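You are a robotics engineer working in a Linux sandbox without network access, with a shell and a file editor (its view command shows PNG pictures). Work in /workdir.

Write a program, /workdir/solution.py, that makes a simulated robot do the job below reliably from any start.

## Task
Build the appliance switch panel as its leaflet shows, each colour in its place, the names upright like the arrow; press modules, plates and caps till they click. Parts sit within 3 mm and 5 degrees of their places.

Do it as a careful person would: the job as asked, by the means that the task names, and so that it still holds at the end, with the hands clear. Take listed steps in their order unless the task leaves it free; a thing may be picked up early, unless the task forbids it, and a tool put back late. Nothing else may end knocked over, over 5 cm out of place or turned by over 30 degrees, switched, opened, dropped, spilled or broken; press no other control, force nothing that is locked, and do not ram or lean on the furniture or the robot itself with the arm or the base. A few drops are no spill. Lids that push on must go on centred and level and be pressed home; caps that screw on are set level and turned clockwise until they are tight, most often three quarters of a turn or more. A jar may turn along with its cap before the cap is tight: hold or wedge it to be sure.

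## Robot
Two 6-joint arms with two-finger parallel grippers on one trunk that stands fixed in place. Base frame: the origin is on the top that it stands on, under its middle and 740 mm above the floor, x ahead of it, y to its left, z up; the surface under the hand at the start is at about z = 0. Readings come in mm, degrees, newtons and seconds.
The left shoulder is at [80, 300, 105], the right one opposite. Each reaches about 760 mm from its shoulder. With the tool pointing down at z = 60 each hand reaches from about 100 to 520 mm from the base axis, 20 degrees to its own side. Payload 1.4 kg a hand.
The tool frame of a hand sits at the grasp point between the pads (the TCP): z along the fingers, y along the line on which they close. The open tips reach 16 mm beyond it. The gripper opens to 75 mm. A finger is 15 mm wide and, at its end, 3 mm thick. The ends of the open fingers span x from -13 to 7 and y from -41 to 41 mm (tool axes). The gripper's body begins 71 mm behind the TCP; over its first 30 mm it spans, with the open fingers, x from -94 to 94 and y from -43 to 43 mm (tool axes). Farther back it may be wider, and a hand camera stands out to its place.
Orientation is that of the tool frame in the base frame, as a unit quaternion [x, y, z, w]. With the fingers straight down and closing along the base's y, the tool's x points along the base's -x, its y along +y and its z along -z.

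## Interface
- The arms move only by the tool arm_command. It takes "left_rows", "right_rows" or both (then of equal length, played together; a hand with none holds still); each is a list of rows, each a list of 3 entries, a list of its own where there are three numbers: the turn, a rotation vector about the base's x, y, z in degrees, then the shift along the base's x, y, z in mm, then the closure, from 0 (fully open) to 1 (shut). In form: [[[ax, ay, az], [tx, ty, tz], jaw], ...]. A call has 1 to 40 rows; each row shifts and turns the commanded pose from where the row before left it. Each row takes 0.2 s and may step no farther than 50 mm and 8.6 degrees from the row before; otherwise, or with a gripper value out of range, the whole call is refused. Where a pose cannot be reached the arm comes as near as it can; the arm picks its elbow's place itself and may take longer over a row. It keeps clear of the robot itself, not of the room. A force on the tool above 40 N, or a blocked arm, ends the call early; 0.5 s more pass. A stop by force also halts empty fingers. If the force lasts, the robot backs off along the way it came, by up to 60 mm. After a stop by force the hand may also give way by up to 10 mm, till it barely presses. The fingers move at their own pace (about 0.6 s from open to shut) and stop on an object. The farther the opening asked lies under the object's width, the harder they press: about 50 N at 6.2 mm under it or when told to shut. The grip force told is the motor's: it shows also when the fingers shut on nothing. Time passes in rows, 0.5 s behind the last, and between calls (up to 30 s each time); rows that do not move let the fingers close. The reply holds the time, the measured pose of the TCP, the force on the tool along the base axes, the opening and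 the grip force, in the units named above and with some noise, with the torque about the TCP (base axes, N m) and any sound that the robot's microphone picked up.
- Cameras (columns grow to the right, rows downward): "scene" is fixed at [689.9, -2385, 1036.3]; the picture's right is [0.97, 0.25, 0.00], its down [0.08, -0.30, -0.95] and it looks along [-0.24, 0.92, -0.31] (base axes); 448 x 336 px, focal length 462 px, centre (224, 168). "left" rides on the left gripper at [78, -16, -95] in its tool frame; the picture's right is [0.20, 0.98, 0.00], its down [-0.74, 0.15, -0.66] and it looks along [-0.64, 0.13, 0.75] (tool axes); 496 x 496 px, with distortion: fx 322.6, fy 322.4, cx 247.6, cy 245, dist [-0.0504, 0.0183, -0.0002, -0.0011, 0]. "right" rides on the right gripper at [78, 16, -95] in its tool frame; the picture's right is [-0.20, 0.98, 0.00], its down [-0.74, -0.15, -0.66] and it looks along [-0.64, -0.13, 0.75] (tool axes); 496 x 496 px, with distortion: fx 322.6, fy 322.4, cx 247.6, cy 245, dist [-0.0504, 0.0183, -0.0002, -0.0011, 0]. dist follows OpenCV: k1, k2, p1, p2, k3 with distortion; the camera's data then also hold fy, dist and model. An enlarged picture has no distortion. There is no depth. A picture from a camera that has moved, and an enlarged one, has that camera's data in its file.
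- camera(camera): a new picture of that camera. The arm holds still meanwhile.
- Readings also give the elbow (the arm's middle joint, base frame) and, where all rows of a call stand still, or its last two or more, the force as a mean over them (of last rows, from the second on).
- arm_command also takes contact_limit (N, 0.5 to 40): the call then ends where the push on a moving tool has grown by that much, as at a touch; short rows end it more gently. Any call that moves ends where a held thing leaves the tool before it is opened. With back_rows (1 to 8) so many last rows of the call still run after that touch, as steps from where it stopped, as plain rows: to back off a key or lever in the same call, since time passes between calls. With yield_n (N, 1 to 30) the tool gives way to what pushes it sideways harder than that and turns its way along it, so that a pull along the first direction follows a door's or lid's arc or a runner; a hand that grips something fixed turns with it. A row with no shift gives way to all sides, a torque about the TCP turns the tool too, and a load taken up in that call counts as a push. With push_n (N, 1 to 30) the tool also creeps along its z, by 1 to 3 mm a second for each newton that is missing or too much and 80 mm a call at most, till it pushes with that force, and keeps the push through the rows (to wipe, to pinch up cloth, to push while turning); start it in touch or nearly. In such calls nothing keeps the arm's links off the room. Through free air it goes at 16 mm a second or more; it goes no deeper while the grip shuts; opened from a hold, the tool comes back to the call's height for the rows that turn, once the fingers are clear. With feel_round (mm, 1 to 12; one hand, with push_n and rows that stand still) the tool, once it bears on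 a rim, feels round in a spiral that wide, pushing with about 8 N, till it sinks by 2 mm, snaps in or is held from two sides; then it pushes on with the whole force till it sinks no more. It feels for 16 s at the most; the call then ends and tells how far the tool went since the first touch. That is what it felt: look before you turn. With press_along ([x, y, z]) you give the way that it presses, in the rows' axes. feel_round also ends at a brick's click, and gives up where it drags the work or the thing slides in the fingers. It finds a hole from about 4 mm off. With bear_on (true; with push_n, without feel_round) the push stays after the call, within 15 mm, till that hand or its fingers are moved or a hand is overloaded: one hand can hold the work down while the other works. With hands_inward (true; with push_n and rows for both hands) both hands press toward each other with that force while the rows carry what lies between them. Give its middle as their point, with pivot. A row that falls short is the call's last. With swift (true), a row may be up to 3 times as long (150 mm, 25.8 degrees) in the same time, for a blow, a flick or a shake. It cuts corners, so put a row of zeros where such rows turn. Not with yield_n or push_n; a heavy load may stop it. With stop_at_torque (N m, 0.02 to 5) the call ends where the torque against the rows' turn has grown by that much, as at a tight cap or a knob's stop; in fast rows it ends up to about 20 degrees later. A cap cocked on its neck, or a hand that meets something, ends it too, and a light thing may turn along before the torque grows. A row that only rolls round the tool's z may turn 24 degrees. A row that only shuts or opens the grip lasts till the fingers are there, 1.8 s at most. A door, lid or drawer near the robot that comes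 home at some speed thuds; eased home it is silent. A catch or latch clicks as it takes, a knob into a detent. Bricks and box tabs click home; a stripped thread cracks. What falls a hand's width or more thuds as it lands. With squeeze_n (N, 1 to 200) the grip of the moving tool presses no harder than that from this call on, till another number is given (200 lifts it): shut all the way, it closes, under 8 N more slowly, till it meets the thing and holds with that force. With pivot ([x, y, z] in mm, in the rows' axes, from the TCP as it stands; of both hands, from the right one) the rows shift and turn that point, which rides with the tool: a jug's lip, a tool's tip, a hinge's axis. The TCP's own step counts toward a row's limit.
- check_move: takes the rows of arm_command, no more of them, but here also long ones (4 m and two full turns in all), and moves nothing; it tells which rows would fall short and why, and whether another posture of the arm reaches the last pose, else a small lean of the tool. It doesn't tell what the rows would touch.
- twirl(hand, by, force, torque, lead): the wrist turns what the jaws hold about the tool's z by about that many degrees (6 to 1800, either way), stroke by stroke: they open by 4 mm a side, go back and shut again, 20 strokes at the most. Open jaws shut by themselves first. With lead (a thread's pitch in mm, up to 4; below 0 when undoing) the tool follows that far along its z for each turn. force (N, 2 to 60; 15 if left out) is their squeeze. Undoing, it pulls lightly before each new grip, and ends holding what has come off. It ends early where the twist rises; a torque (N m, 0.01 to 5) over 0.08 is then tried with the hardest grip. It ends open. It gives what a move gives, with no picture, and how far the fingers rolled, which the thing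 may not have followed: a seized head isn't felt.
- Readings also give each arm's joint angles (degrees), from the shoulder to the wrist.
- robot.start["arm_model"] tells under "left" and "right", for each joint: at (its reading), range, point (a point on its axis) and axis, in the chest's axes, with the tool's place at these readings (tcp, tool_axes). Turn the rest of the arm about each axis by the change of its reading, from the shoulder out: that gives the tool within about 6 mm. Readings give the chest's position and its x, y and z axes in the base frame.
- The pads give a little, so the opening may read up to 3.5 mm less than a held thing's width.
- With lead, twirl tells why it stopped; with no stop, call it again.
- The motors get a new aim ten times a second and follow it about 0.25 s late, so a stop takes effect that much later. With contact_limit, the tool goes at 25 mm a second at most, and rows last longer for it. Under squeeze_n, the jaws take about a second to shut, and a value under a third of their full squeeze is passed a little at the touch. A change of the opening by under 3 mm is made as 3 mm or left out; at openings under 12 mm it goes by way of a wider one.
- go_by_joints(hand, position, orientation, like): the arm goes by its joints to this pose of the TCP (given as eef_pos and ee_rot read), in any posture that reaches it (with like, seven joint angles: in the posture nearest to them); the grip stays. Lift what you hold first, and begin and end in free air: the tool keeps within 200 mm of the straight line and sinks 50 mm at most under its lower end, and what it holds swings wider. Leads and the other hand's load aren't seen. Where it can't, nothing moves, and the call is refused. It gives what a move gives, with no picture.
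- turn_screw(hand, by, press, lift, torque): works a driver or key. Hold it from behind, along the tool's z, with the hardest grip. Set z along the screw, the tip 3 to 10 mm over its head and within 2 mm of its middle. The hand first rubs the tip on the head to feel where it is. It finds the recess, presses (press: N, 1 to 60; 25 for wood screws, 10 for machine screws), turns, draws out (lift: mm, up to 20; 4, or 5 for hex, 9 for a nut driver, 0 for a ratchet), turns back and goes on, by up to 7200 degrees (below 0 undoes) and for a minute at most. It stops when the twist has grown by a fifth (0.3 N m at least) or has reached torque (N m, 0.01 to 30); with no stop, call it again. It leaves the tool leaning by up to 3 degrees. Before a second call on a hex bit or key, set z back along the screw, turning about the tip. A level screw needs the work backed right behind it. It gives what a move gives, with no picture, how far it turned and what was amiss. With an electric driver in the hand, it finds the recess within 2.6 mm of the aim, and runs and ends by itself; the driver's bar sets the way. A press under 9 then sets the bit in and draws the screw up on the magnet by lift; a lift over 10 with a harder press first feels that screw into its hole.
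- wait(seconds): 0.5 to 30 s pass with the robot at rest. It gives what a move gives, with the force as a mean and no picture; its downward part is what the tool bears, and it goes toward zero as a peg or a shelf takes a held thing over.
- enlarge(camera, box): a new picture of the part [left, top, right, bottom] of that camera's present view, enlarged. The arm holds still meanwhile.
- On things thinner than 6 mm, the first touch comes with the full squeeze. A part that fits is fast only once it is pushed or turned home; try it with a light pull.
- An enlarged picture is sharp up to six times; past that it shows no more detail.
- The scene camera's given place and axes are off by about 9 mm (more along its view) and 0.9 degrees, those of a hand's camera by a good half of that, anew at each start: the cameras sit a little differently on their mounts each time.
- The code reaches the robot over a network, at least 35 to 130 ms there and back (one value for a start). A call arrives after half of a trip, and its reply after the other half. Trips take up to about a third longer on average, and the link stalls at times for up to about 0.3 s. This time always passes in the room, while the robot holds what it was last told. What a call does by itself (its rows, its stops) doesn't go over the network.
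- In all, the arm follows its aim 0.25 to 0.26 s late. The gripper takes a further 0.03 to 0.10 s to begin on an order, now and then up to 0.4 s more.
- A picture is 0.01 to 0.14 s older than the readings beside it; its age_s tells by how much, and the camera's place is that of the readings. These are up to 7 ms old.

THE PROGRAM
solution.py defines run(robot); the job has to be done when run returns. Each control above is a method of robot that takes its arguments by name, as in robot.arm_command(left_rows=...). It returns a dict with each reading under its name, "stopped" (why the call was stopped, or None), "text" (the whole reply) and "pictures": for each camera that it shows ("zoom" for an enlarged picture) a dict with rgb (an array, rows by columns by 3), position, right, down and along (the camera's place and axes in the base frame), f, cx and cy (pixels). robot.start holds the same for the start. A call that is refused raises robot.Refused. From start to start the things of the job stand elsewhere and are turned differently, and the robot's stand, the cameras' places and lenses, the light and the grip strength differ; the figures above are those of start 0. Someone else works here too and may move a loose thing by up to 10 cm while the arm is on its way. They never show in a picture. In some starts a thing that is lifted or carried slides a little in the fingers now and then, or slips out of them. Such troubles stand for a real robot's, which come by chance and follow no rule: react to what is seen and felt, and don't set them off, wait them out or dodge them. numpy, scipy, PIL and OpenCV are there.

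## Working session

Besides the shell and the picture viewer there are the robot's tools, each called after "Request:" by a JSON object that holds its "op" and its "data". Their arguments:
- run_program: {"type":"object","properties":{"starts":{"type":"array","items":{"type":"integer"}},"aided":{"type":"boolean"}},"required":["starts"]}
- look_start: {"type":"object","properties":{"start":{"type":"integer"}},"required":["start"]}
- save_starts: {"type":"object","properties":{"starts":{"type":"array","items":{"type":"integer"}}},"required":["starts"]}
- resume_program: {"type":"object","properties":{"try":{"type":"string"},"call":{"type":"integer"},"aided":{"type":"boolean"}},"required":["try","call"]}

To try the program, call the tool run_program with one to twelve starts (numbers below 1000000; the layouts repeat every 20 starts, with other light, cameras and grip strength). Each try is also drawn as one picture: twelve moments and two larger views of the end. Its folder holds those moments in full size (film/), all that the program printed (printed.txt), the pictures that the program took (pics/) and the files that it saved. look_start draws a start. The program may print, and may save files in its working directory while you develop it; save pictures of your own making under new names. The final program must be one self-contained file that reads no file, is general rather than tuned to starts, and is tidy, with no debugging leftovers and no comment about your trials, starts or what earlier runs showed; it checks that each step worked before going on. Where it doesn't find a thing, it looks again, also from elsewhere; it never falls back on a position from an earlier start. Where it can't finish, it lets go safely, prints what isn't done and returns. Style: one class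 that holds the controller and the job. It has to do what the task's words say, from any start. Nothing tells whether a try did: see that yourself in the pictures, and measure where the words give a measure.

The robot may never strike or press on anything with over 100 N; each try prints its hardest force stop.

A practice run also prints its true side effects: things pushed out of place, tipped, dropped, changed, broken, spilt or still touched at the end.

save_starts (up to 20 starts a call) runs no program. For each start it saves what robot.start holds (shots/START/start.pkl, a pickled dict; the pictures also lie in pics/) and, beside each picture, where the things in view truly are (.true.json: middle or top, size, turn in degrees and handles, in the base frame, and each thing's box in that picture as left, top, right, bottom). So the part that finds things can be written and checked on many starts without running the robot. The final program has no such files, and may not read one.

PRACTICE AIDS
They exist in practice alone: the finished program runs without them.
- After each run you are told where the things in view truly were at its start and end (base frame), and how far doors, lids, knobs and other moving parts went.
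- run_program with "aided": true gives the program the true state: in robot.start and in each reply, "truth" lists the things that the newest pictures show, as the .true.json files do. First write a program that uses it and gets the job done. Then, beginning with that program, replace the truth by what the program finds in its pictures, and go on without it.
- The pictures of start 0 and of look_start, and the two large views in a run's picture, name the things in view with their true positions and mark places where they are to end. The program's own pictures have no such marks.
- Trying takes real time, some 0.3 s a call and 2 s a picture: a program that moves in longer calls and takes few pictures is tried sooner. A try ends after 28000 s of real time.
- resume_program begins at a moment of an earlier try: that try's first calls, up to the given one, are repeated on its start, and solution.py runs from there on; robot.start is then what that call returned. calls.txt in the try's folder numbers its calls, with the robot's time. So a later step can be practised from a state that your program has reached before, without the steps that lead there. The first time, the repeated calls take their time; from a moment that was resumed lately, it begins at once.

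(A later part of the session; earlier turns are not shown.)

View /tmp/m.png

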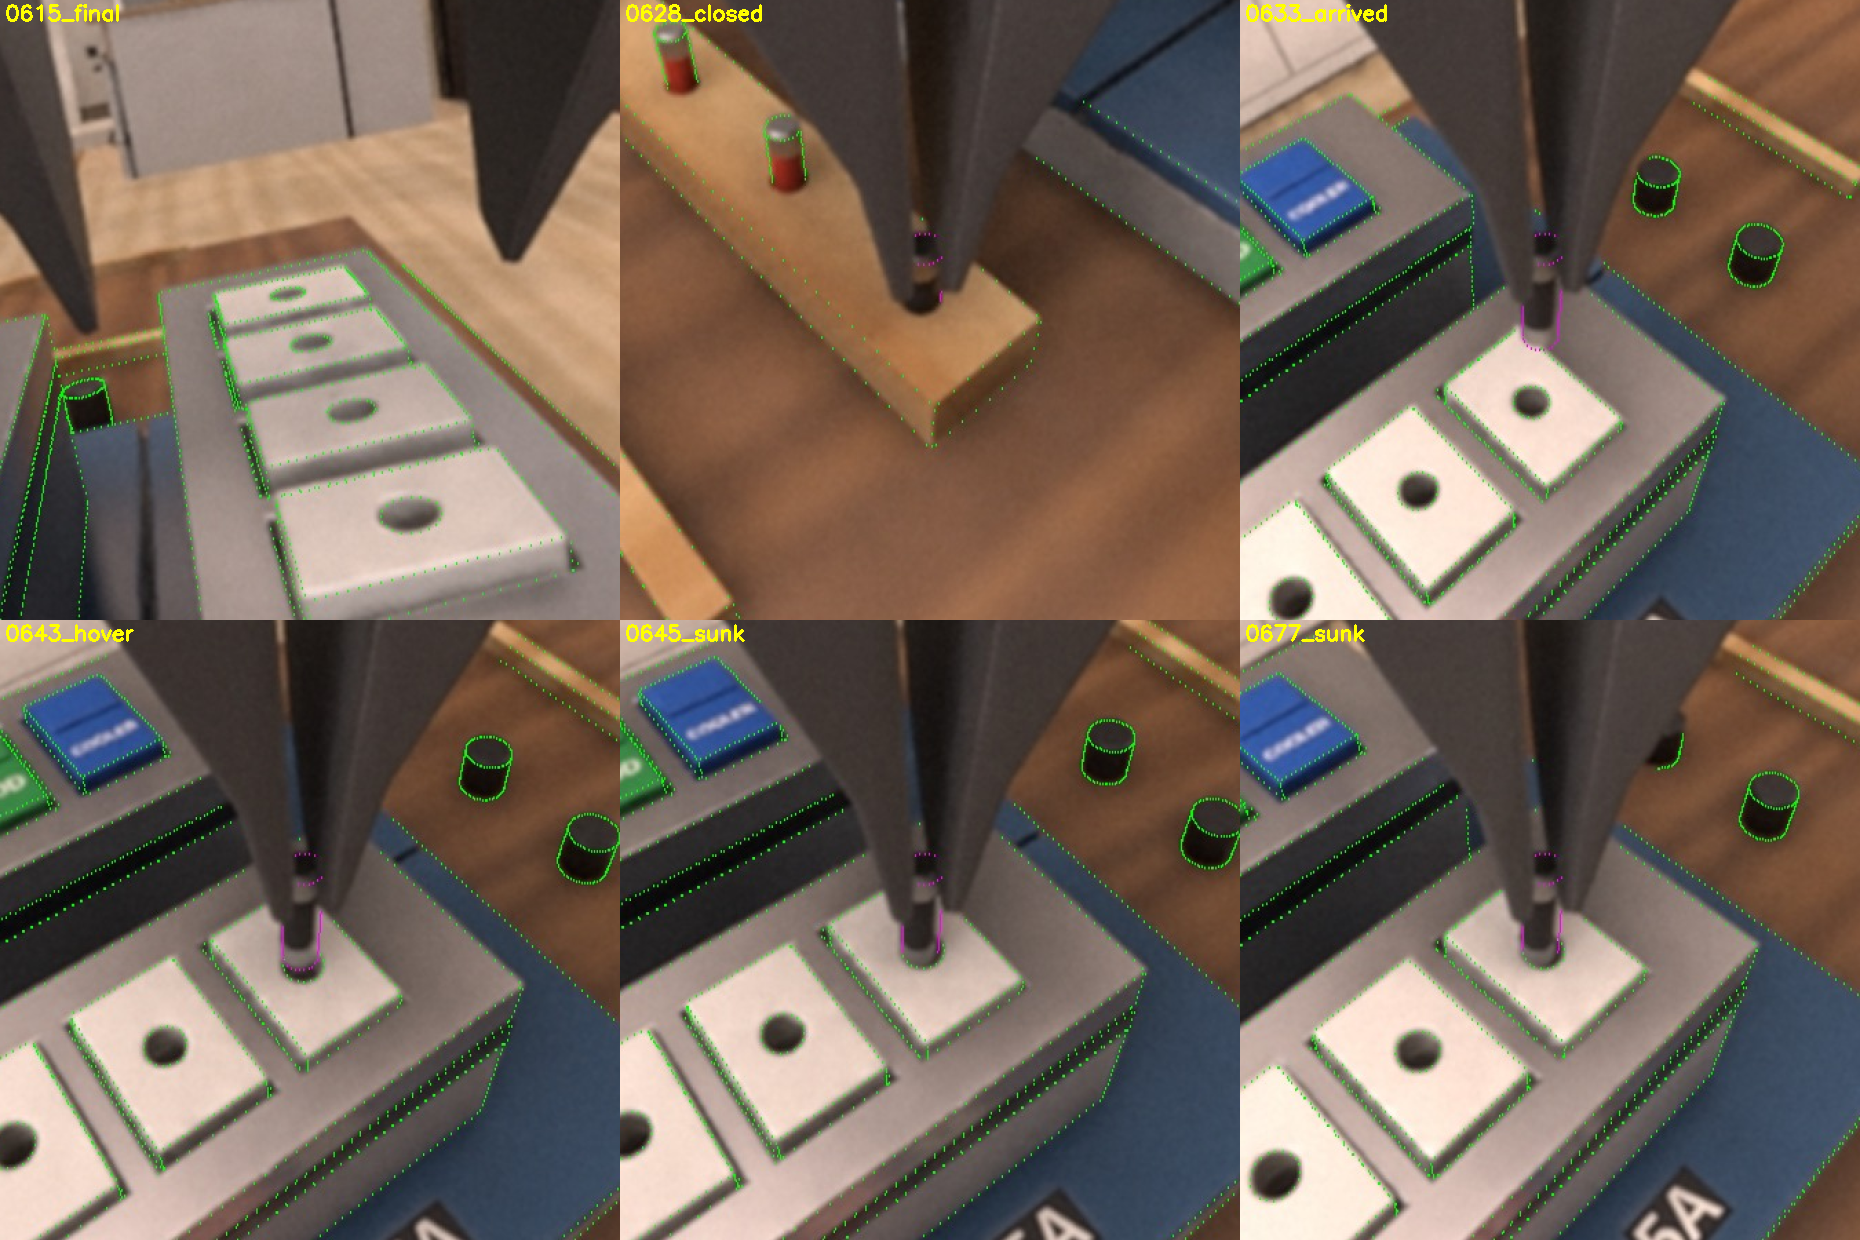

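```bash
cd /workdir && wc -l dev/*.py && cat dev/build.sh && cat dev/p1_model.py
```

```text
   13 dev/a3.py
   13 dev/a3b.py
   63 dev/ba.py
   13 dev/ba2.py
   35 dev/base.py
   54 dev/debug.py
   19 dev/e1.py
   34 dev/e2.py
   10 dev/e3.py
   23 dev/e4.py
   13 dev/e5.py
   10 dev/f1.py
   16 dev/f2.py
   30 dev/fing.py
   38 dev/fing2.py
   60 dev/geo.py
   47 dev/k2.py
   35 dev/kin.py
   19 dev/kinb.py
   17 dev/mont.py
    9 dev/off.py
   13 dev/ov.py
  480 dev/p1_model.py
  264 dev/p2_arm.py
  119 dev/p3_see.py
  141 dev/p4_job.py
   24 dev/t1.py
   28 dev/t2.py
   11 dev/t3.py
   16 dev/t4.py
   96 dev/vis.py
 1763 total
#!/bin/bash
cd /workdir/dev
if [ -z "$1" ]; then cat p1_model.py p2_arm.py p3_see.py p4_job.py > ../solution.py
else cat p1_model.py p2_arm.py p3_see.py p4_job.py debug.py $1 > ../solution.py; fi
python3 -c "import ast;ast.parse(open('/workdir/solution.py').read())"
"""Builds the appliance switch panel with the right arm, guided by its hand camera.

The arm's readings are too coarse for the fits of this kit, so every picture is matched against
an edge model of the kit. That gives the hand's true pose, and the joints are nudged until the
part stands over its place.

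Poses are 4 x 4 matrices in mm. Unless said otherwise they are in the kit's frame: origin on the
table under the panel's middle, y along the panel's arrow, z up. A part's own frame lies in the
middle of its underside.
"""
import itertools
from types import SimpleNamespace

import cv2
import numpy as np
from scipy.spatial import ConvexHull
from scipy.spatial.transform import Rotation

# Dimensions of the kit (mm).
BOARD_TOP, RAIL_TOP, RACK_TOP, TILE_TOP, BOX_TOP, PIN_TOP = 12.0, 20.0, 26.0, 34.1, 65.8, 72.0
SWITCH_ROW, FUSE_ROW = 40.0, -40.0
WINDOWS = (-42.0, -14.0, 14.0, 42.0)
RACK_HOLES = ((-165.0, -9.0), (-165.0, 27.0), (-165.0, 63.0), (-165.0, 99.0))
FRAME_HIGH, PLATE_HIGH, CAP_HIGH, FUSE_HIGH = 7.0, 12.0, 16.0, 25.0
FLANGE_LOW, FLANGE_TOP, MODULE_HIGH = 22.3, 30.2, 38.0

# The gripper, in the tool's frame.
FINGER_TIP, FINGER_HALF, FULL_OPENING = 16.0, 6.0, 75.0

# The six joints: how stiff they are (N mm a degree), and how much each counts in comparing postures.
STIFFNESS = np.radians([80e3, 80e3, 80e3, 10e3, 10e3, 10e3])
FRICTION = np.array([0.55, 1.05, 0.7, 0.7, 0.7, 0.65])     # degrees that a joint trails its command
POSTURE_SCALE = np.array([1.0, 1.0, 0.7, 0.5, 0.5, 0.3])


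# How each kind of part is handled.
#   holds: heading of the hand, width between the pads, and height of the lowest fingertip corner
#   rim: how far above its seat it first meets anything;  catch: the same for its latch, if it has one
#   turns: the turns that leave it as it was;  fit: how well it has to stand over its place (mm, degrees)
KINDS = {
    "frame": SimpleNamespace(holds=[(yaw, 52.0, 1.2) for yaw in (0, 180)], squeeze=40, rim=5.0, catch=None,
                             turns=(0, 180), fit=(0.4, 0.4, 1.5, 1.5, 0.8, 0.4)),
    "switch": SimpleNamespace(holds=[(yaw, 42.0, FLANGE_LOW + 1.6) for yaw in (0, 180)], squeeze=50, rim=22.0,
                              catch=6.7, turns=(0,), fit=(0.35, 0.35, 1.5, 2, 2, 0.9)),
    "holder": SimpleNamespace(holds=[(yaw, 42.0, FLANGE_LOW + 1.8) for yaw in (0, 180)]
                              + [(yaw, 20.6, FLANGE_TOP + 1.6) for yaw in (90, 270)], squeeze=50, rim=22.0,
                              catch=6.7, turns=(0, 180), fit=(0.35, 0.35, 1.5, 2, 2, 0.9)),
    "plate": SimpleNamespace(holds=[(yaw, 52.0, 3.0) for yaw in (0, 180)], squeeze=50, rim=8.0, catch=3.0,
                             turns=(0, 180), fit=(0.4, 0.4, 1.5, 1.5, 0.8, 0.4)),
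    "fuse": SimpleNamespace(holds=[(yaw, 6.2, 18.0) for yaw in range(0, 360, 30)], squeeze=25, rim=17.0, catch=None,
                            turns=range(0, 360, 30), fit=(0.25, 0.25, 1.5, 2, 2, 20)),
    "cap": SimpleNamespace(holds=[(yaw, 14.6, 7.0) for yaw in range(0, 360, 30)], squeeze=35, rim=6.0, catch=3.0,
                           turns=range(0, 360, 30), fit=(0.3, 0.3, 1.5, 2, 2, 20)),
}


def pose(turn=np.eye(3), at=(0, 0, 0)):
    matrix = np.eye(4)
    matrix[:3, :3], matrix[:3, 3] = turn, at
    return matrix


def shift(x=0.0, y=0.0, z=0.0):
    return pose(at=(x, y, z))


def spin(axis, degrees):
    return pose(Rotation.from_euler(axis, degrees, degrees=True).as_matrix())


def inverse(matrix):
    return pose(matrix[:3, :3].T, -matrix[:3, :3].T @ matrix[:3, 3])


def carry(matrix, points):
    return np.asarray(points, float) @ matrix[:3, :3].T + matrix[:3, 3]


def from_twist(twist):
    """The pose of a shift (mm) and a rotation vector (degrees)."""
    return pose(Rotation.from_rotvec(twist[3:], degrees=True).as_matrix(), twist[:3])


def to_twist(matrix):
    return np.r_[matrix[:3, 3], Rotation.from_matrix(matrix[:3, :3]).as_rotvec(degrees=True)]


def gap(now, goal):
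    """The shift and turn that take one pose to another, along the axes both are given in."""
    return to_twist(pose(goal[:3, :3] @ now[:3, :3].T, goal[:3, 3] - now[:3, 3]))


def moved(matrix, step):
    """The pose that lies such a gap away."""
    return pose(from_twist(step)[:3, :3] @ matrix[:3, :3], matrix[:3, 3] + step[:3])


def squared(matrix):
    """The rotation nearest to a rounded one."""
    left, _, right = np.linalg.svd(np.asarray(matrix, float))
    return left @ right


def heading(matrix):
    return np.degrees(np.arctan2(matrix[1, 0], matrix[0, 0]))


def lean(matrix):
    return np.degrees(np.arccos(np.clip(matrix[2, 2], -1, 1)))


def levelled(matrix):
    return shift(*matrix[:3, 3]) @ spin("z", heading(matrix))


def pointing_down(yaw, pitch):
    """The tool looking along the heading yaw, its fingers leaning forward by pitch."""
    return spin("z", yaw) @ spin("y", 180 - pitch)


# A shape is a list of edge points, of upright cylinders and of convex solids that hide what lies
# behind them. An edge point is its place, its direction, the normals of the two faces that meet
# there, and the radius by which the edge is rounded.

def new_shape(step=1.5):
    return SimpleNamespace(edges=[], posts=[], solids=[], corners=[], step=step)


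def add_edge(shape, start, end, face_a=(0, 0, 0), face_b=(0, 0, 0), radius=0.0):
    start, end = np.array(start, float), np.array(end, float)
    length = np.linalg.norm(end - start)
    way, margin = (end - start) / length, min(1.0, 0.3 * length)
    for along in np.linspace(margin, length - margin, max(2, int(length / shape.step))):
        shape.edges.append([*(start + along * way), *way, *face_a, *face_b, radius])


def add_rectangle(shape, x, y, wide, deep, z, up=1, outward=1, radius=0.0):
    corners = [(x + a * wide / 2, y + b * deep / 2, z) for a, b in ((-1, -1), (1, -1), (1, 1), (-1, 1))]
    for k, side in enumerate(((0, -1, 0), (1, 0, 0), (0, 1, 0), (-1, 0, 0))):
        add_edge(shape, corners[k], corners[(k + 1) % 4], np.multiply(side, outward), (0, 0, up), radius)


def add_ring(shape, x, y, radius, z):
    for angle in np.linspace(0, 2 * np.pi, max(20, int(2 * np.pi * radius / shape.step)), endpoint=False):
        c, s = np.cos(angle), np.sin(angle)
        shape.edges.append([x + radius * c, y + radius * s, z, -s, c, 0, *[0] * 7])


def add_solid(shape, corners):
    shape.solids.append(np.unique(ConvexHull(corners).equations.round(5), axis=0))
    shape.corners.extend(corners)


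def add_block(shape, x, y, wide, deep, low, high):
    add_solid(shape, list(itertools.product((x - wide / 2, x + wide / 2), (y - deep / 2, y + deep / 2), (low, high))))


def add_outline(shape, x, y, wide, deep, low, high, radius=0.0):
    add_rectangle(shape, x, y, wide, deep, high, 1, 1, radius)
    add_rectangle(shape, x, y, wide, deep, low, -1, 1, radius)
    for a, b in itertools.product((-1, 1), repeat=2):
        corner = x + a * wide / 2, y + b * deep / 2
        add_edge(shape, (*corner, low), (*corner, high), (a, 0, 0), (0, b, 0), radius)


def add_box(shape, x, y, wide, deep, low, high, radius=0.0):
    add_outline(shape, x, y, wide, deep, low, high, radius)
    add_block(shape, x, y, wide, deep, low, high)


def add_post(shape, x, y, radius, low, high):
    shape.posts.append((x, y, radius, low, high))
    angles = np.linspace(0, 2 * np.pi, 12, endpoint=False)
    add_solid(shape, [(x + radius * np.cos(a), y + radius * np.sin(a), z) for a in angles for z in (low, high)])


def finished(shape):
    shape.edges, shape.corners = np.array(shape.edges, float).reshape(-1, 13), np.array(shape.corners, float)
    return shape


def board_shape():
    shape = new_shape(3.0)
    add_box(shape, 0, 0, 740, 250, 0, BOARD_TOP)
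    for x in (-350, -220, 220, 350):
        add_box(shape, x, 45.8, 8, 143.6, BOARD_TOP, RAIL_TOP)
    add_box(shape, -165, 45.1, 24.2, 140.3, BOARD_TOP, RACK_TOP)
    return finished(shape)


def panel_shape():
    shape = new_shape(2.0)
    add_box(shape, 0, 0, 230, 190, BOARD_TOP, TILE_TOP, 0.8)
    add_rectangle(shape, -95.1, 60.4, 26.1, 40.5, TILE_TOP)
    for y in (SWITCH_ROW, FUSE_ROW):
        add_outline(shape, 0, y, 146, 52, TILE_TOP, BOX_TOP, 0.5)
        add_rectangle(shape, 0, y, 116, 44, BOX_TOP, 1, -1, 0.5)
        for side in (-1, 1):
            add_block(shape, 0, y + 24 * side, 146, 4, TILE_TOP, BOX_TOP)
            add_block(shape, 65.5 * side, y, 15, 52, TILE_TOP, BOX_TOP)
            add_post(shape, 65 * side, y, 2.4, BOX_TOP, BOX_TOP + 3)
    return finished(shape)


def grid_shape(high, window_deep, underside, radius):
    """A frame or a front plate: a slab with four windows whose walls end at the underside."""
    shape = new_shape(2.0)
    add_outline(shape, 0, 0, 146, 52, 0, high, radius)
    for x in WINDOWS:
        add_rectangle(shape, x, 0, 21.9, window_deep, high, 1, -1, radius)
        add_rectangle(shape, x, 0, 21.9, window_deep, underside, -1, -1, radius)
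    for side in (-1, 1):
        add_block(shape, 0, side * (52 + window_deep) / 4, 146, (52 - window_deep) / 2, 0, high)
        add_block(shape, 63 * side, 0, 20, 52, 0, high)
        if underside == 0:
            add_ring(shape, 65 * side, 0, 2.6, high)
    for x in (-28, 0, 28):
        add_block(shape, x, 0, 6, 52, underside, high)
    return finished(shape)


def module_shape(has_hole):
    shape = new_shape(1.2)
    add_box(shape, 0, 0, 21, 32, 0, FLANGE_LOW, 1.6)
    add_box(shape, 0, 0, 26, 42, FLANGE_LOW, FLANGE_TOP, 0.3)
    if has_hole:
        add_box(shape, 0, 0, 20.6, 29.8, FLANGE_TOP, MODULE_HIGH, 0.3)
        add_ring(shape, 0, 0, 3.6, MODULE_HIGH)
    else:
        add_box(shape, 0, 0, 20.9, 29.9, FLANGE_TOP, MODULE_HIGH + 0.6, 1.5)
    return finished(shape)


def round_shape(radius, high, chamfer):
    shape = new_shape(0.8)
    add_post(shape, 0, 0, radius, 0, high - chamfer)
    add_ring(shape, 0, 0, radius, 0)
    add_ring(shape, 0, 0, radius, high - chamfer)
    return finished(shape)


def gripper_shape(opening):
    shape = new_shape(1.0)
    for side in (-1, 1):
        def at(x, y, z):
            return x, side * (opening / 2 + y), z
        for start, end in (((-6, 0, 15.5), (-47.1, 2.4, -30)), ((5, 0.5, 16), (-5, 0.5, 16)),
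                           ((6, 3.1, 15), (5.5, 8.2, -11.3)), ((5.5, 8.2, -11.3), (5.5, 19.4, -38)),
                           ((6, 0, 15), (7.6, 2.2, -38)), ((6, 0.3, 16), (6, 2.8, 16))):
            add_edge(shape, at(*start), at(*end))
        knee = [at(x, y, -11.3) for x in (7.5, -31) for y in (0.5, 8.8)]
        add_solid(shape, knee + [at(x, y, 16.6) for x in (6.6, -6.6) for y in (-0.4, 3.6)])
        add_solid(shape, knee + [at(x, y, -64) for x in (9, -80) for y in (2, 32)])
    add_block(shape, -30, 0, 110, 180, -110, -58)
    return finished(shape)


SHAPES = {
    "board": board_shape(),
    "panel": panel_shape(),
    "frame": grid_shape(FRAME_HIGH, 32.9, 0, 0.4),
    "plate": grid_shape(PLATE_HIGH, 31.5, PLATE_HIGH - 3, 0.2),
    "switch": module_shape(False),
    "holder": module_shape(True),
    "fuse": round_shape(3.1, FUSE_HIGH, 0.5),
    "cap": round_shape(7.3, CAP_HIGH, 1.5),
}


def hand_points(opening):
    """Points all over the fingers, the gripper's body and the camera, in the tool's frame."""
    points = [(x, y, z) for x in np.linspace(-94, 94, 12) for y in np.linspace(-43, 43, 5) for z in (-66, -100)]
    for up in (0, 2, 4, 7, 10, 14, 19, 25, 32, 42, 54, 68):
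        thick = np.interp(up, (0, 27, 80), (3.1, 8.2, 30))
        points += [(x, side * (opening / 2 + y), FINGER_TIP - up) for side in (-1, 1) for y in (0.05 * up, thick)
                   for x in np.linspace(-FINGER_HALF - 0.9 * up, FINGER_HALF, 5 + up // 6)]
    return np.array(points)


def distance_to(shape, points):
    """About how near points in a shape's frame come to its solids; below 0 if one is inside."""
    near = points[((points > shape.corners.min(0) - 10) & (points < shape.corners.max(0) + 10)).all(1)]
    return min([10.0] + [(near @ planes[:, :3].T + planes[:, 3]).max(1).min() for planes in shape.solids if len(near)])


def edge_points(shape, eye):
    """A shape's edges from an eye in its frame: sharp places, places as drawn, and directions."""
    edges = shape.edges
    sharp, way, face_a, face_b, radius = np.split(edges, (3, 6, 9, 12), axis=1)
    ray, both = eye - sharp, face_a + face_b
    rim = np.cross(way, ray)
    rim *= np.sign((rim * both).sum(1, keepdims=True)) / np.maximum(np.linalg.norm(rim, axis=1, keepdims=True), 1e-9)
    crease = ((ray * face_a).sum(1) > 0) & ((ray * face_b).sum(1) > 0)
    drawn = sharp + radius * (np.where(crease[:, None], both * np.sqrt(0.5), rim) - both)
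    for x, y, size, low, high in shape.posts:
        toward = np.arctan2(eye[1] - y, eye[0] - x)
        aside = np.arccos(size / max(np.hypot(eye[0] - x, eye[1] - y), size))
        side = np.array([(x + size * np.cos(toward + s * aside), y + size * np.sin(toward + s * aside), z)
                         for s in (-1, 1) for z in np.arange(low + 0.6, high, shape.step)])
        sharp, drawn = np.vstack([sharp, side]), np.vstack([drawn, side])
        way = np.vstack([way, np.tile((0, 0, 1.0), (len(side), 1))])
    return sharp, drawn, way


def hidden_by(shape, eye, points):
    """Which points a shape's solids hide from an eye, all in the shape's frame."""
    hidden = np.zeros(len(points), bool)
    low, high = shape.corners.min(0), shape.corners.max(0)
    ray = np.where(np.abs(eye - points) < 1e-9, 1e-9, eye - points)
    a, b = (low - points) / ray, (high - points) / ray
    near = np.nonzero(np.maximum(np.minimum(a, b).max(1), 0) <= np.minimum(np.maximum(a, b).min(1), 1))[0]
    for planes in shape.solids if len(near) else ():
        outside = points[near] @ planes[:, :3].T + planes[:, 3] + 0.25
        rate = ray[near] @ planes[:, :3].T
        cross = -outside / np.where(np.abs(rate) < 1e-9, 1e-9, rate)
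        hidden[near] |= np.where(rate < 0, cross, 0).max(1) < np.where(rate >= 0, cross, 1).min(1)
    return hidden


def sample(image, pixels):
    """The image's values at an array of sub-pixel places."""
    flat = pixels.reshape(-1, 2).astype(np.float32)
    grid = np.vstack([flat, np.zeros((-len(flat) % 2048, 2), np.float32)]).reshape(-1, 2048, 2)
    values = cv2.remap(image, grid, None, cv2.INTER_LINEAR, borderMode=cv2.BORDER_REPLICATE)
    return values.reshape(grid.shape[0] * 2048, -1)[:len(flat)].reshape(*pixels.shape[:-1], -1)


def make_view(picture):
    """A picture without distortion, with its gradients and the camera's pose as read."""
    rgb = np.ascontiguousarray(picture["rgb"])
    focal = np.array([picture["f"], picture.get("fy", picture["f"])], float)
    centre = np.array([picture["cx"], picture["cy"]], float) - 0.5
    if picture.get("dist") is not None:
        lens = np.array([[focal[0], 0, centre[0]], [0, focal[1], centre[1]], [0, 0, 1]])
        maps = cv2.initUndistortRectifyMap(lens, np.array(picture["dist"], float), None, lens,
                                           rgb.shape[1::-1], cv2.CV_32FC1)
        rgb = cv2.remap(rgb, *maps, cv2.INTER_CUBIC, borderMode=cv2.BORDER_REPLICATE)
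    smooth = cv2.GaussianBlur(rgb.astype(np.float32), (0, 0), 0.8)
    axes = np.array([picture["right"], picture["down"], picture["along"]], float).T
    return SimpleNamespace(
        rgb=rgb, smooth=smooth, focal=focal, centre=centre, size=np.array(rgb.shape[1::-1]),
        dx=cv2.Sobel(smooth, cv2.CV_32F, 1, 0, scale=1 / 8), dy=cv2.Sobel(smooth, cv2.CV_32F, 0, 1, scale=1 / 8),
        light=cv2.GaussianBlur(smooth.mean(2), (0, 0), 2.0) + 25, read=pose(squared(axes), picture["position"]),
        camera=None, strengths=None)


def project(view, points):
    """The pixels of points given in the camera's frame."""
    return points[..., :2] / np.maximum(points[..., 2:], 1.0) * view.focal + view.centre


def image_edges(view, points, ways):
    """The pixels and unit normals of edge points given in the camera's frame."""
    pixels = project(view, points)
    along = project(view, points + 0.1 * ways) - pixels
    along /= np.maximum(np.linalg.norm(along, axis=-1, keepdims=True), 1e-9)
    return pixels, np.stack([-along[..., 1], along[..., 0]], axis=-1)


def nearest_edges(view, pixels, normals, reach):
    """How far along its normal each pixel finds an edge of its own direction, and how clearly."""
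    offsets = np.arange(-reach - 1, reach + 1.01, 0.5)
    along = np.c_[normals[:, 1], -normals[:, 0]]
    line = pixels[:, None] + offsets[:, None] * normals[:, None]
    band = line[:, :, None] + np.array([-1.5, 0, 1.5])[:, None] * along[:, None, None]
    dx, dy, light = sample(view.dx, band).mean(2), sample(view.dy, band).mean(2), sample(view.light, pixels)
    across = np.linalg.norm(dx * normals[:, None, :1] + dy * normals[:, None, 1:], axis=2) / light
    askew = np.linalg.norm(dx * along[:, None, :1] + dy * along[:, None, 1:], axis=2) / light
    inner = across[:, 1:-1]
    peak = (inner >= across[:, :-2]) & (inner > across[:, 2:]) & (inner > 0.012) & (inner > 1.6 * askew[:, 1:-1])
    merit = np.where(peak, np.sqrt(inner) * np.exp(-0.5 * (offsets[1:-1] / (0.7 * reach)) ** 2), 0)
    row, best = np.arange(len(pixels)), merit.argmax(1) + 1
    before, top, after = across[row, best - 1], across[row, best], across[row, best + 1]
    distance = offsets[best] + 0.25 * (before - after) / np.minimum(before - 2 * top + after, -1e-9)
    found = merit.max(1) > 0
    return np.where(found, distance, 0), np.where(found, np.minimum(top / 0.05, 1), 0)


def fit_edges(view, points, ways, start, expected, spread, reaches):
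    """The pose in the camera's frame at which edge points lie on the picture's edges.

    The expected pose holds it with the given spread along and about its own axes. Returns the
    pose and the share of the points that found their edge.
    """
    fitted, prior, share = start, np.diag(1 / np.square(spread, dtype=float)), 0.0
    zoom = max(1.0, view.focal[0] / 400) ** 0.6
    for reach in reaches if len(points) >= 8 else ():
        seen = carry(fitted, points)
        pixels, normals = image_edges(view, seen, ways @ fitted[:3, :3].T)
        distance, weight = nearest_edges(view, pixels, normals, round(reach * zoom))
        scaled = normals * view.focal / seen[:, 2:]
        pull = np.c_[scaled, -(scaled * seen[:, :2]).sum(1) / seen[:, 2]] @ fitted[:3, :3]
        rates = np.c_[pull, np.radians(np.cross(points, pull))]
        strayed, step = to_twist(inverse(expected) @ fitted), np.zeros(6)
        for width in (0.6, 0.25, 0.25, 0.25):
            trust = 0.3 * weight / (1 + ((distance - rates @ step) / (width * reach * zoom)) ** 2) ** 2 / zoom ** 2
            step = np.linalg.solve(rates.T @ (rates * trust[:, None]) + prior,
                                   rates.T @ (trust * distance) - prior @ strayed)
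        fitted = fitted @ from_twist(step)
        share = float(np.mean(weight * np.exp(-0.5 * ((distance - rates @ step) / zoom) ** 2)))
    return fitted, share


def edge_support(view, pixels, normals):
    """How strongly the picture has an edge of the right direction at or beside each pixel (0 to 1)."""
    if view.strengths is None:
        layers = []
        for angle in np.arange(8) * np.pi / 8:
            c, s = np.cos(angle), np.sin(angle)
            across = np.linalg.norm(c * view.dx + s * view.dy, axis=2)
            askew = np.linalg.norm(c * view.dy - s * view.dx, axis=2)
            strength = np.clip((across - 1.5 * askew) / view.light / 0.07, 0, 1).astype(np.float32)
            layers.append(cv2.GaussianBlur(strength, (0, 0), 1.2))
        view.strengths = np.array(layers)
    layer = np.rint(np.arctan2(normals[..., 1], normals[..., 0]) * 8 / np.pi).astype(int) % 8
    x, y = np.rint(pixels[..., 0]).astype(int), np.rint(pixels[..., 1]).astype(int)
    inside = (x >= 0) & (x < view.size[0]) & (y >= 0) & (y < view.size[1])
    return view.strengths[layer, np.where(inside, y, 0), np.where(inside, x, 0)] * inside


def best_apart(scores, places, apart, count):
    """The indices of the best scores whose places lie at least so far apart."""
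    scores, chosen = scores.astype(float), []
    while len(chosen) < count and scores.max() > 0:
        chosen.append(int(scores.argmax()))
        scores[np.linalg.norm(places - places[chosen[-1]], axis=1) < apart] = 0
    return chosen


def fit_from_afar(view, points, ways, expected, spread, reach, starts=4):
    """Like fit_edges, for edges that may lie up to reach pixels from where they are expected."""
    if len(points) < 8:
        return expected, 0.0
    few = slice(None, None, max(1, len(points) // 400))
    seen = carry(expected, points[few])
    pixels, normals = image_edges(view, seen, ways[few] @ expected[:3, :3].T)
    slides = np.array(list(itertools.product(np.arange(-reach, reach + 1, 2.0), repeat=2)))
    scores = edge_support(view, pixels + slides[:, None], normals[None]).mean(1)
    depth = 1 / np.mean(1 / seen[:, 2])
    tries = [fit_edges(view, points[few], ways[few], shift(*(slides[k] * depth / view.focal)) @ expected,
                       expected, spread, (10, 8, 6, 4, 3) if reach > 20 else (6, 4, 3))
             for k in best_apart(scores, slides, 7, starts)]
    best = max(tries, key=lambda found: found[1])[0] if tries else expected
    return fit_edges(view, points, ways, best, expected, spread, (4, 3, 2))



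def scan(view, shape, rests, centre, radius, count, step=2.0):
    """The poses round a centre at which a shape's edges are best borne out by a view.

    rests are the ways it may lie, as poses over the origin. Each is slid across a level grid.
    """
    cells, margin = int(radius / step), int(np.linalg.norm(shape.corners, axis=1).max() / step) + 2
    line = np.arange(-cells - margin, cells + margin + 1) * step
    ground = np.stack(np.meshgrid(line + centre[0], line + centre[1], [0.0], indexing="ij"), axis=-1)[:, :, 0]
    back, layers, size = inverse(view.camera), {}, 2 * cells + 1
    ground = carry(back, ground).astype(np.float32)

    def layer(height, *way):
        if (height, *way) not in layers:
            seen = ground + (height * step * back[:3, 2]).astype(np.float32)
            layers[(height, *way)] = edge_support(view, *image_edges(view, seen, np.float32(back[:3, :3] @ way)))
        return layers[(height, *way)]

    best, lying = np.zeros((size, size), np.float32), np.zeros((size, size), int)
    for number, rest in enumerate(rests):
        eye = carry(inverse(shift(*centre) @ rest), view.camera[:3, 3])
        points, _, ways = edge_points(shape, eye)
        shown = np.nonzero(~hidden_by(shape, eye, points))[0]
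        shown = shown[::len(shown) // 160 + 1]
        ways = np.rint(2.4 * ways[shown] @ rest[:3, :3].T)
        ways *= np.sign(ways @ (25, 5, 1))[:, None]
        score = np.zeros_like(best)
        for (x, y, z), way in zip(np.rint(carry(rest, points[shown]) / step).astype(int), ways):
            score += layer(z, *way)[margin + x:margin + x + size, margin + y:margin + y + size] / len(shown)
        lying[score > best] = number
        best = np.maximum(best, score)
    places = np.stack(np.meshgrid(line[margin:-margin], line[margin:-margin], indexing="ij"), axis=-1).reshape(-1, 2)
    return [(shift(*(places[k] + centre)) @ rests[lying.flat[k]], float(best.flat[k]))
            for k in best_apart(best.ravel(), places, 10, count)]
```

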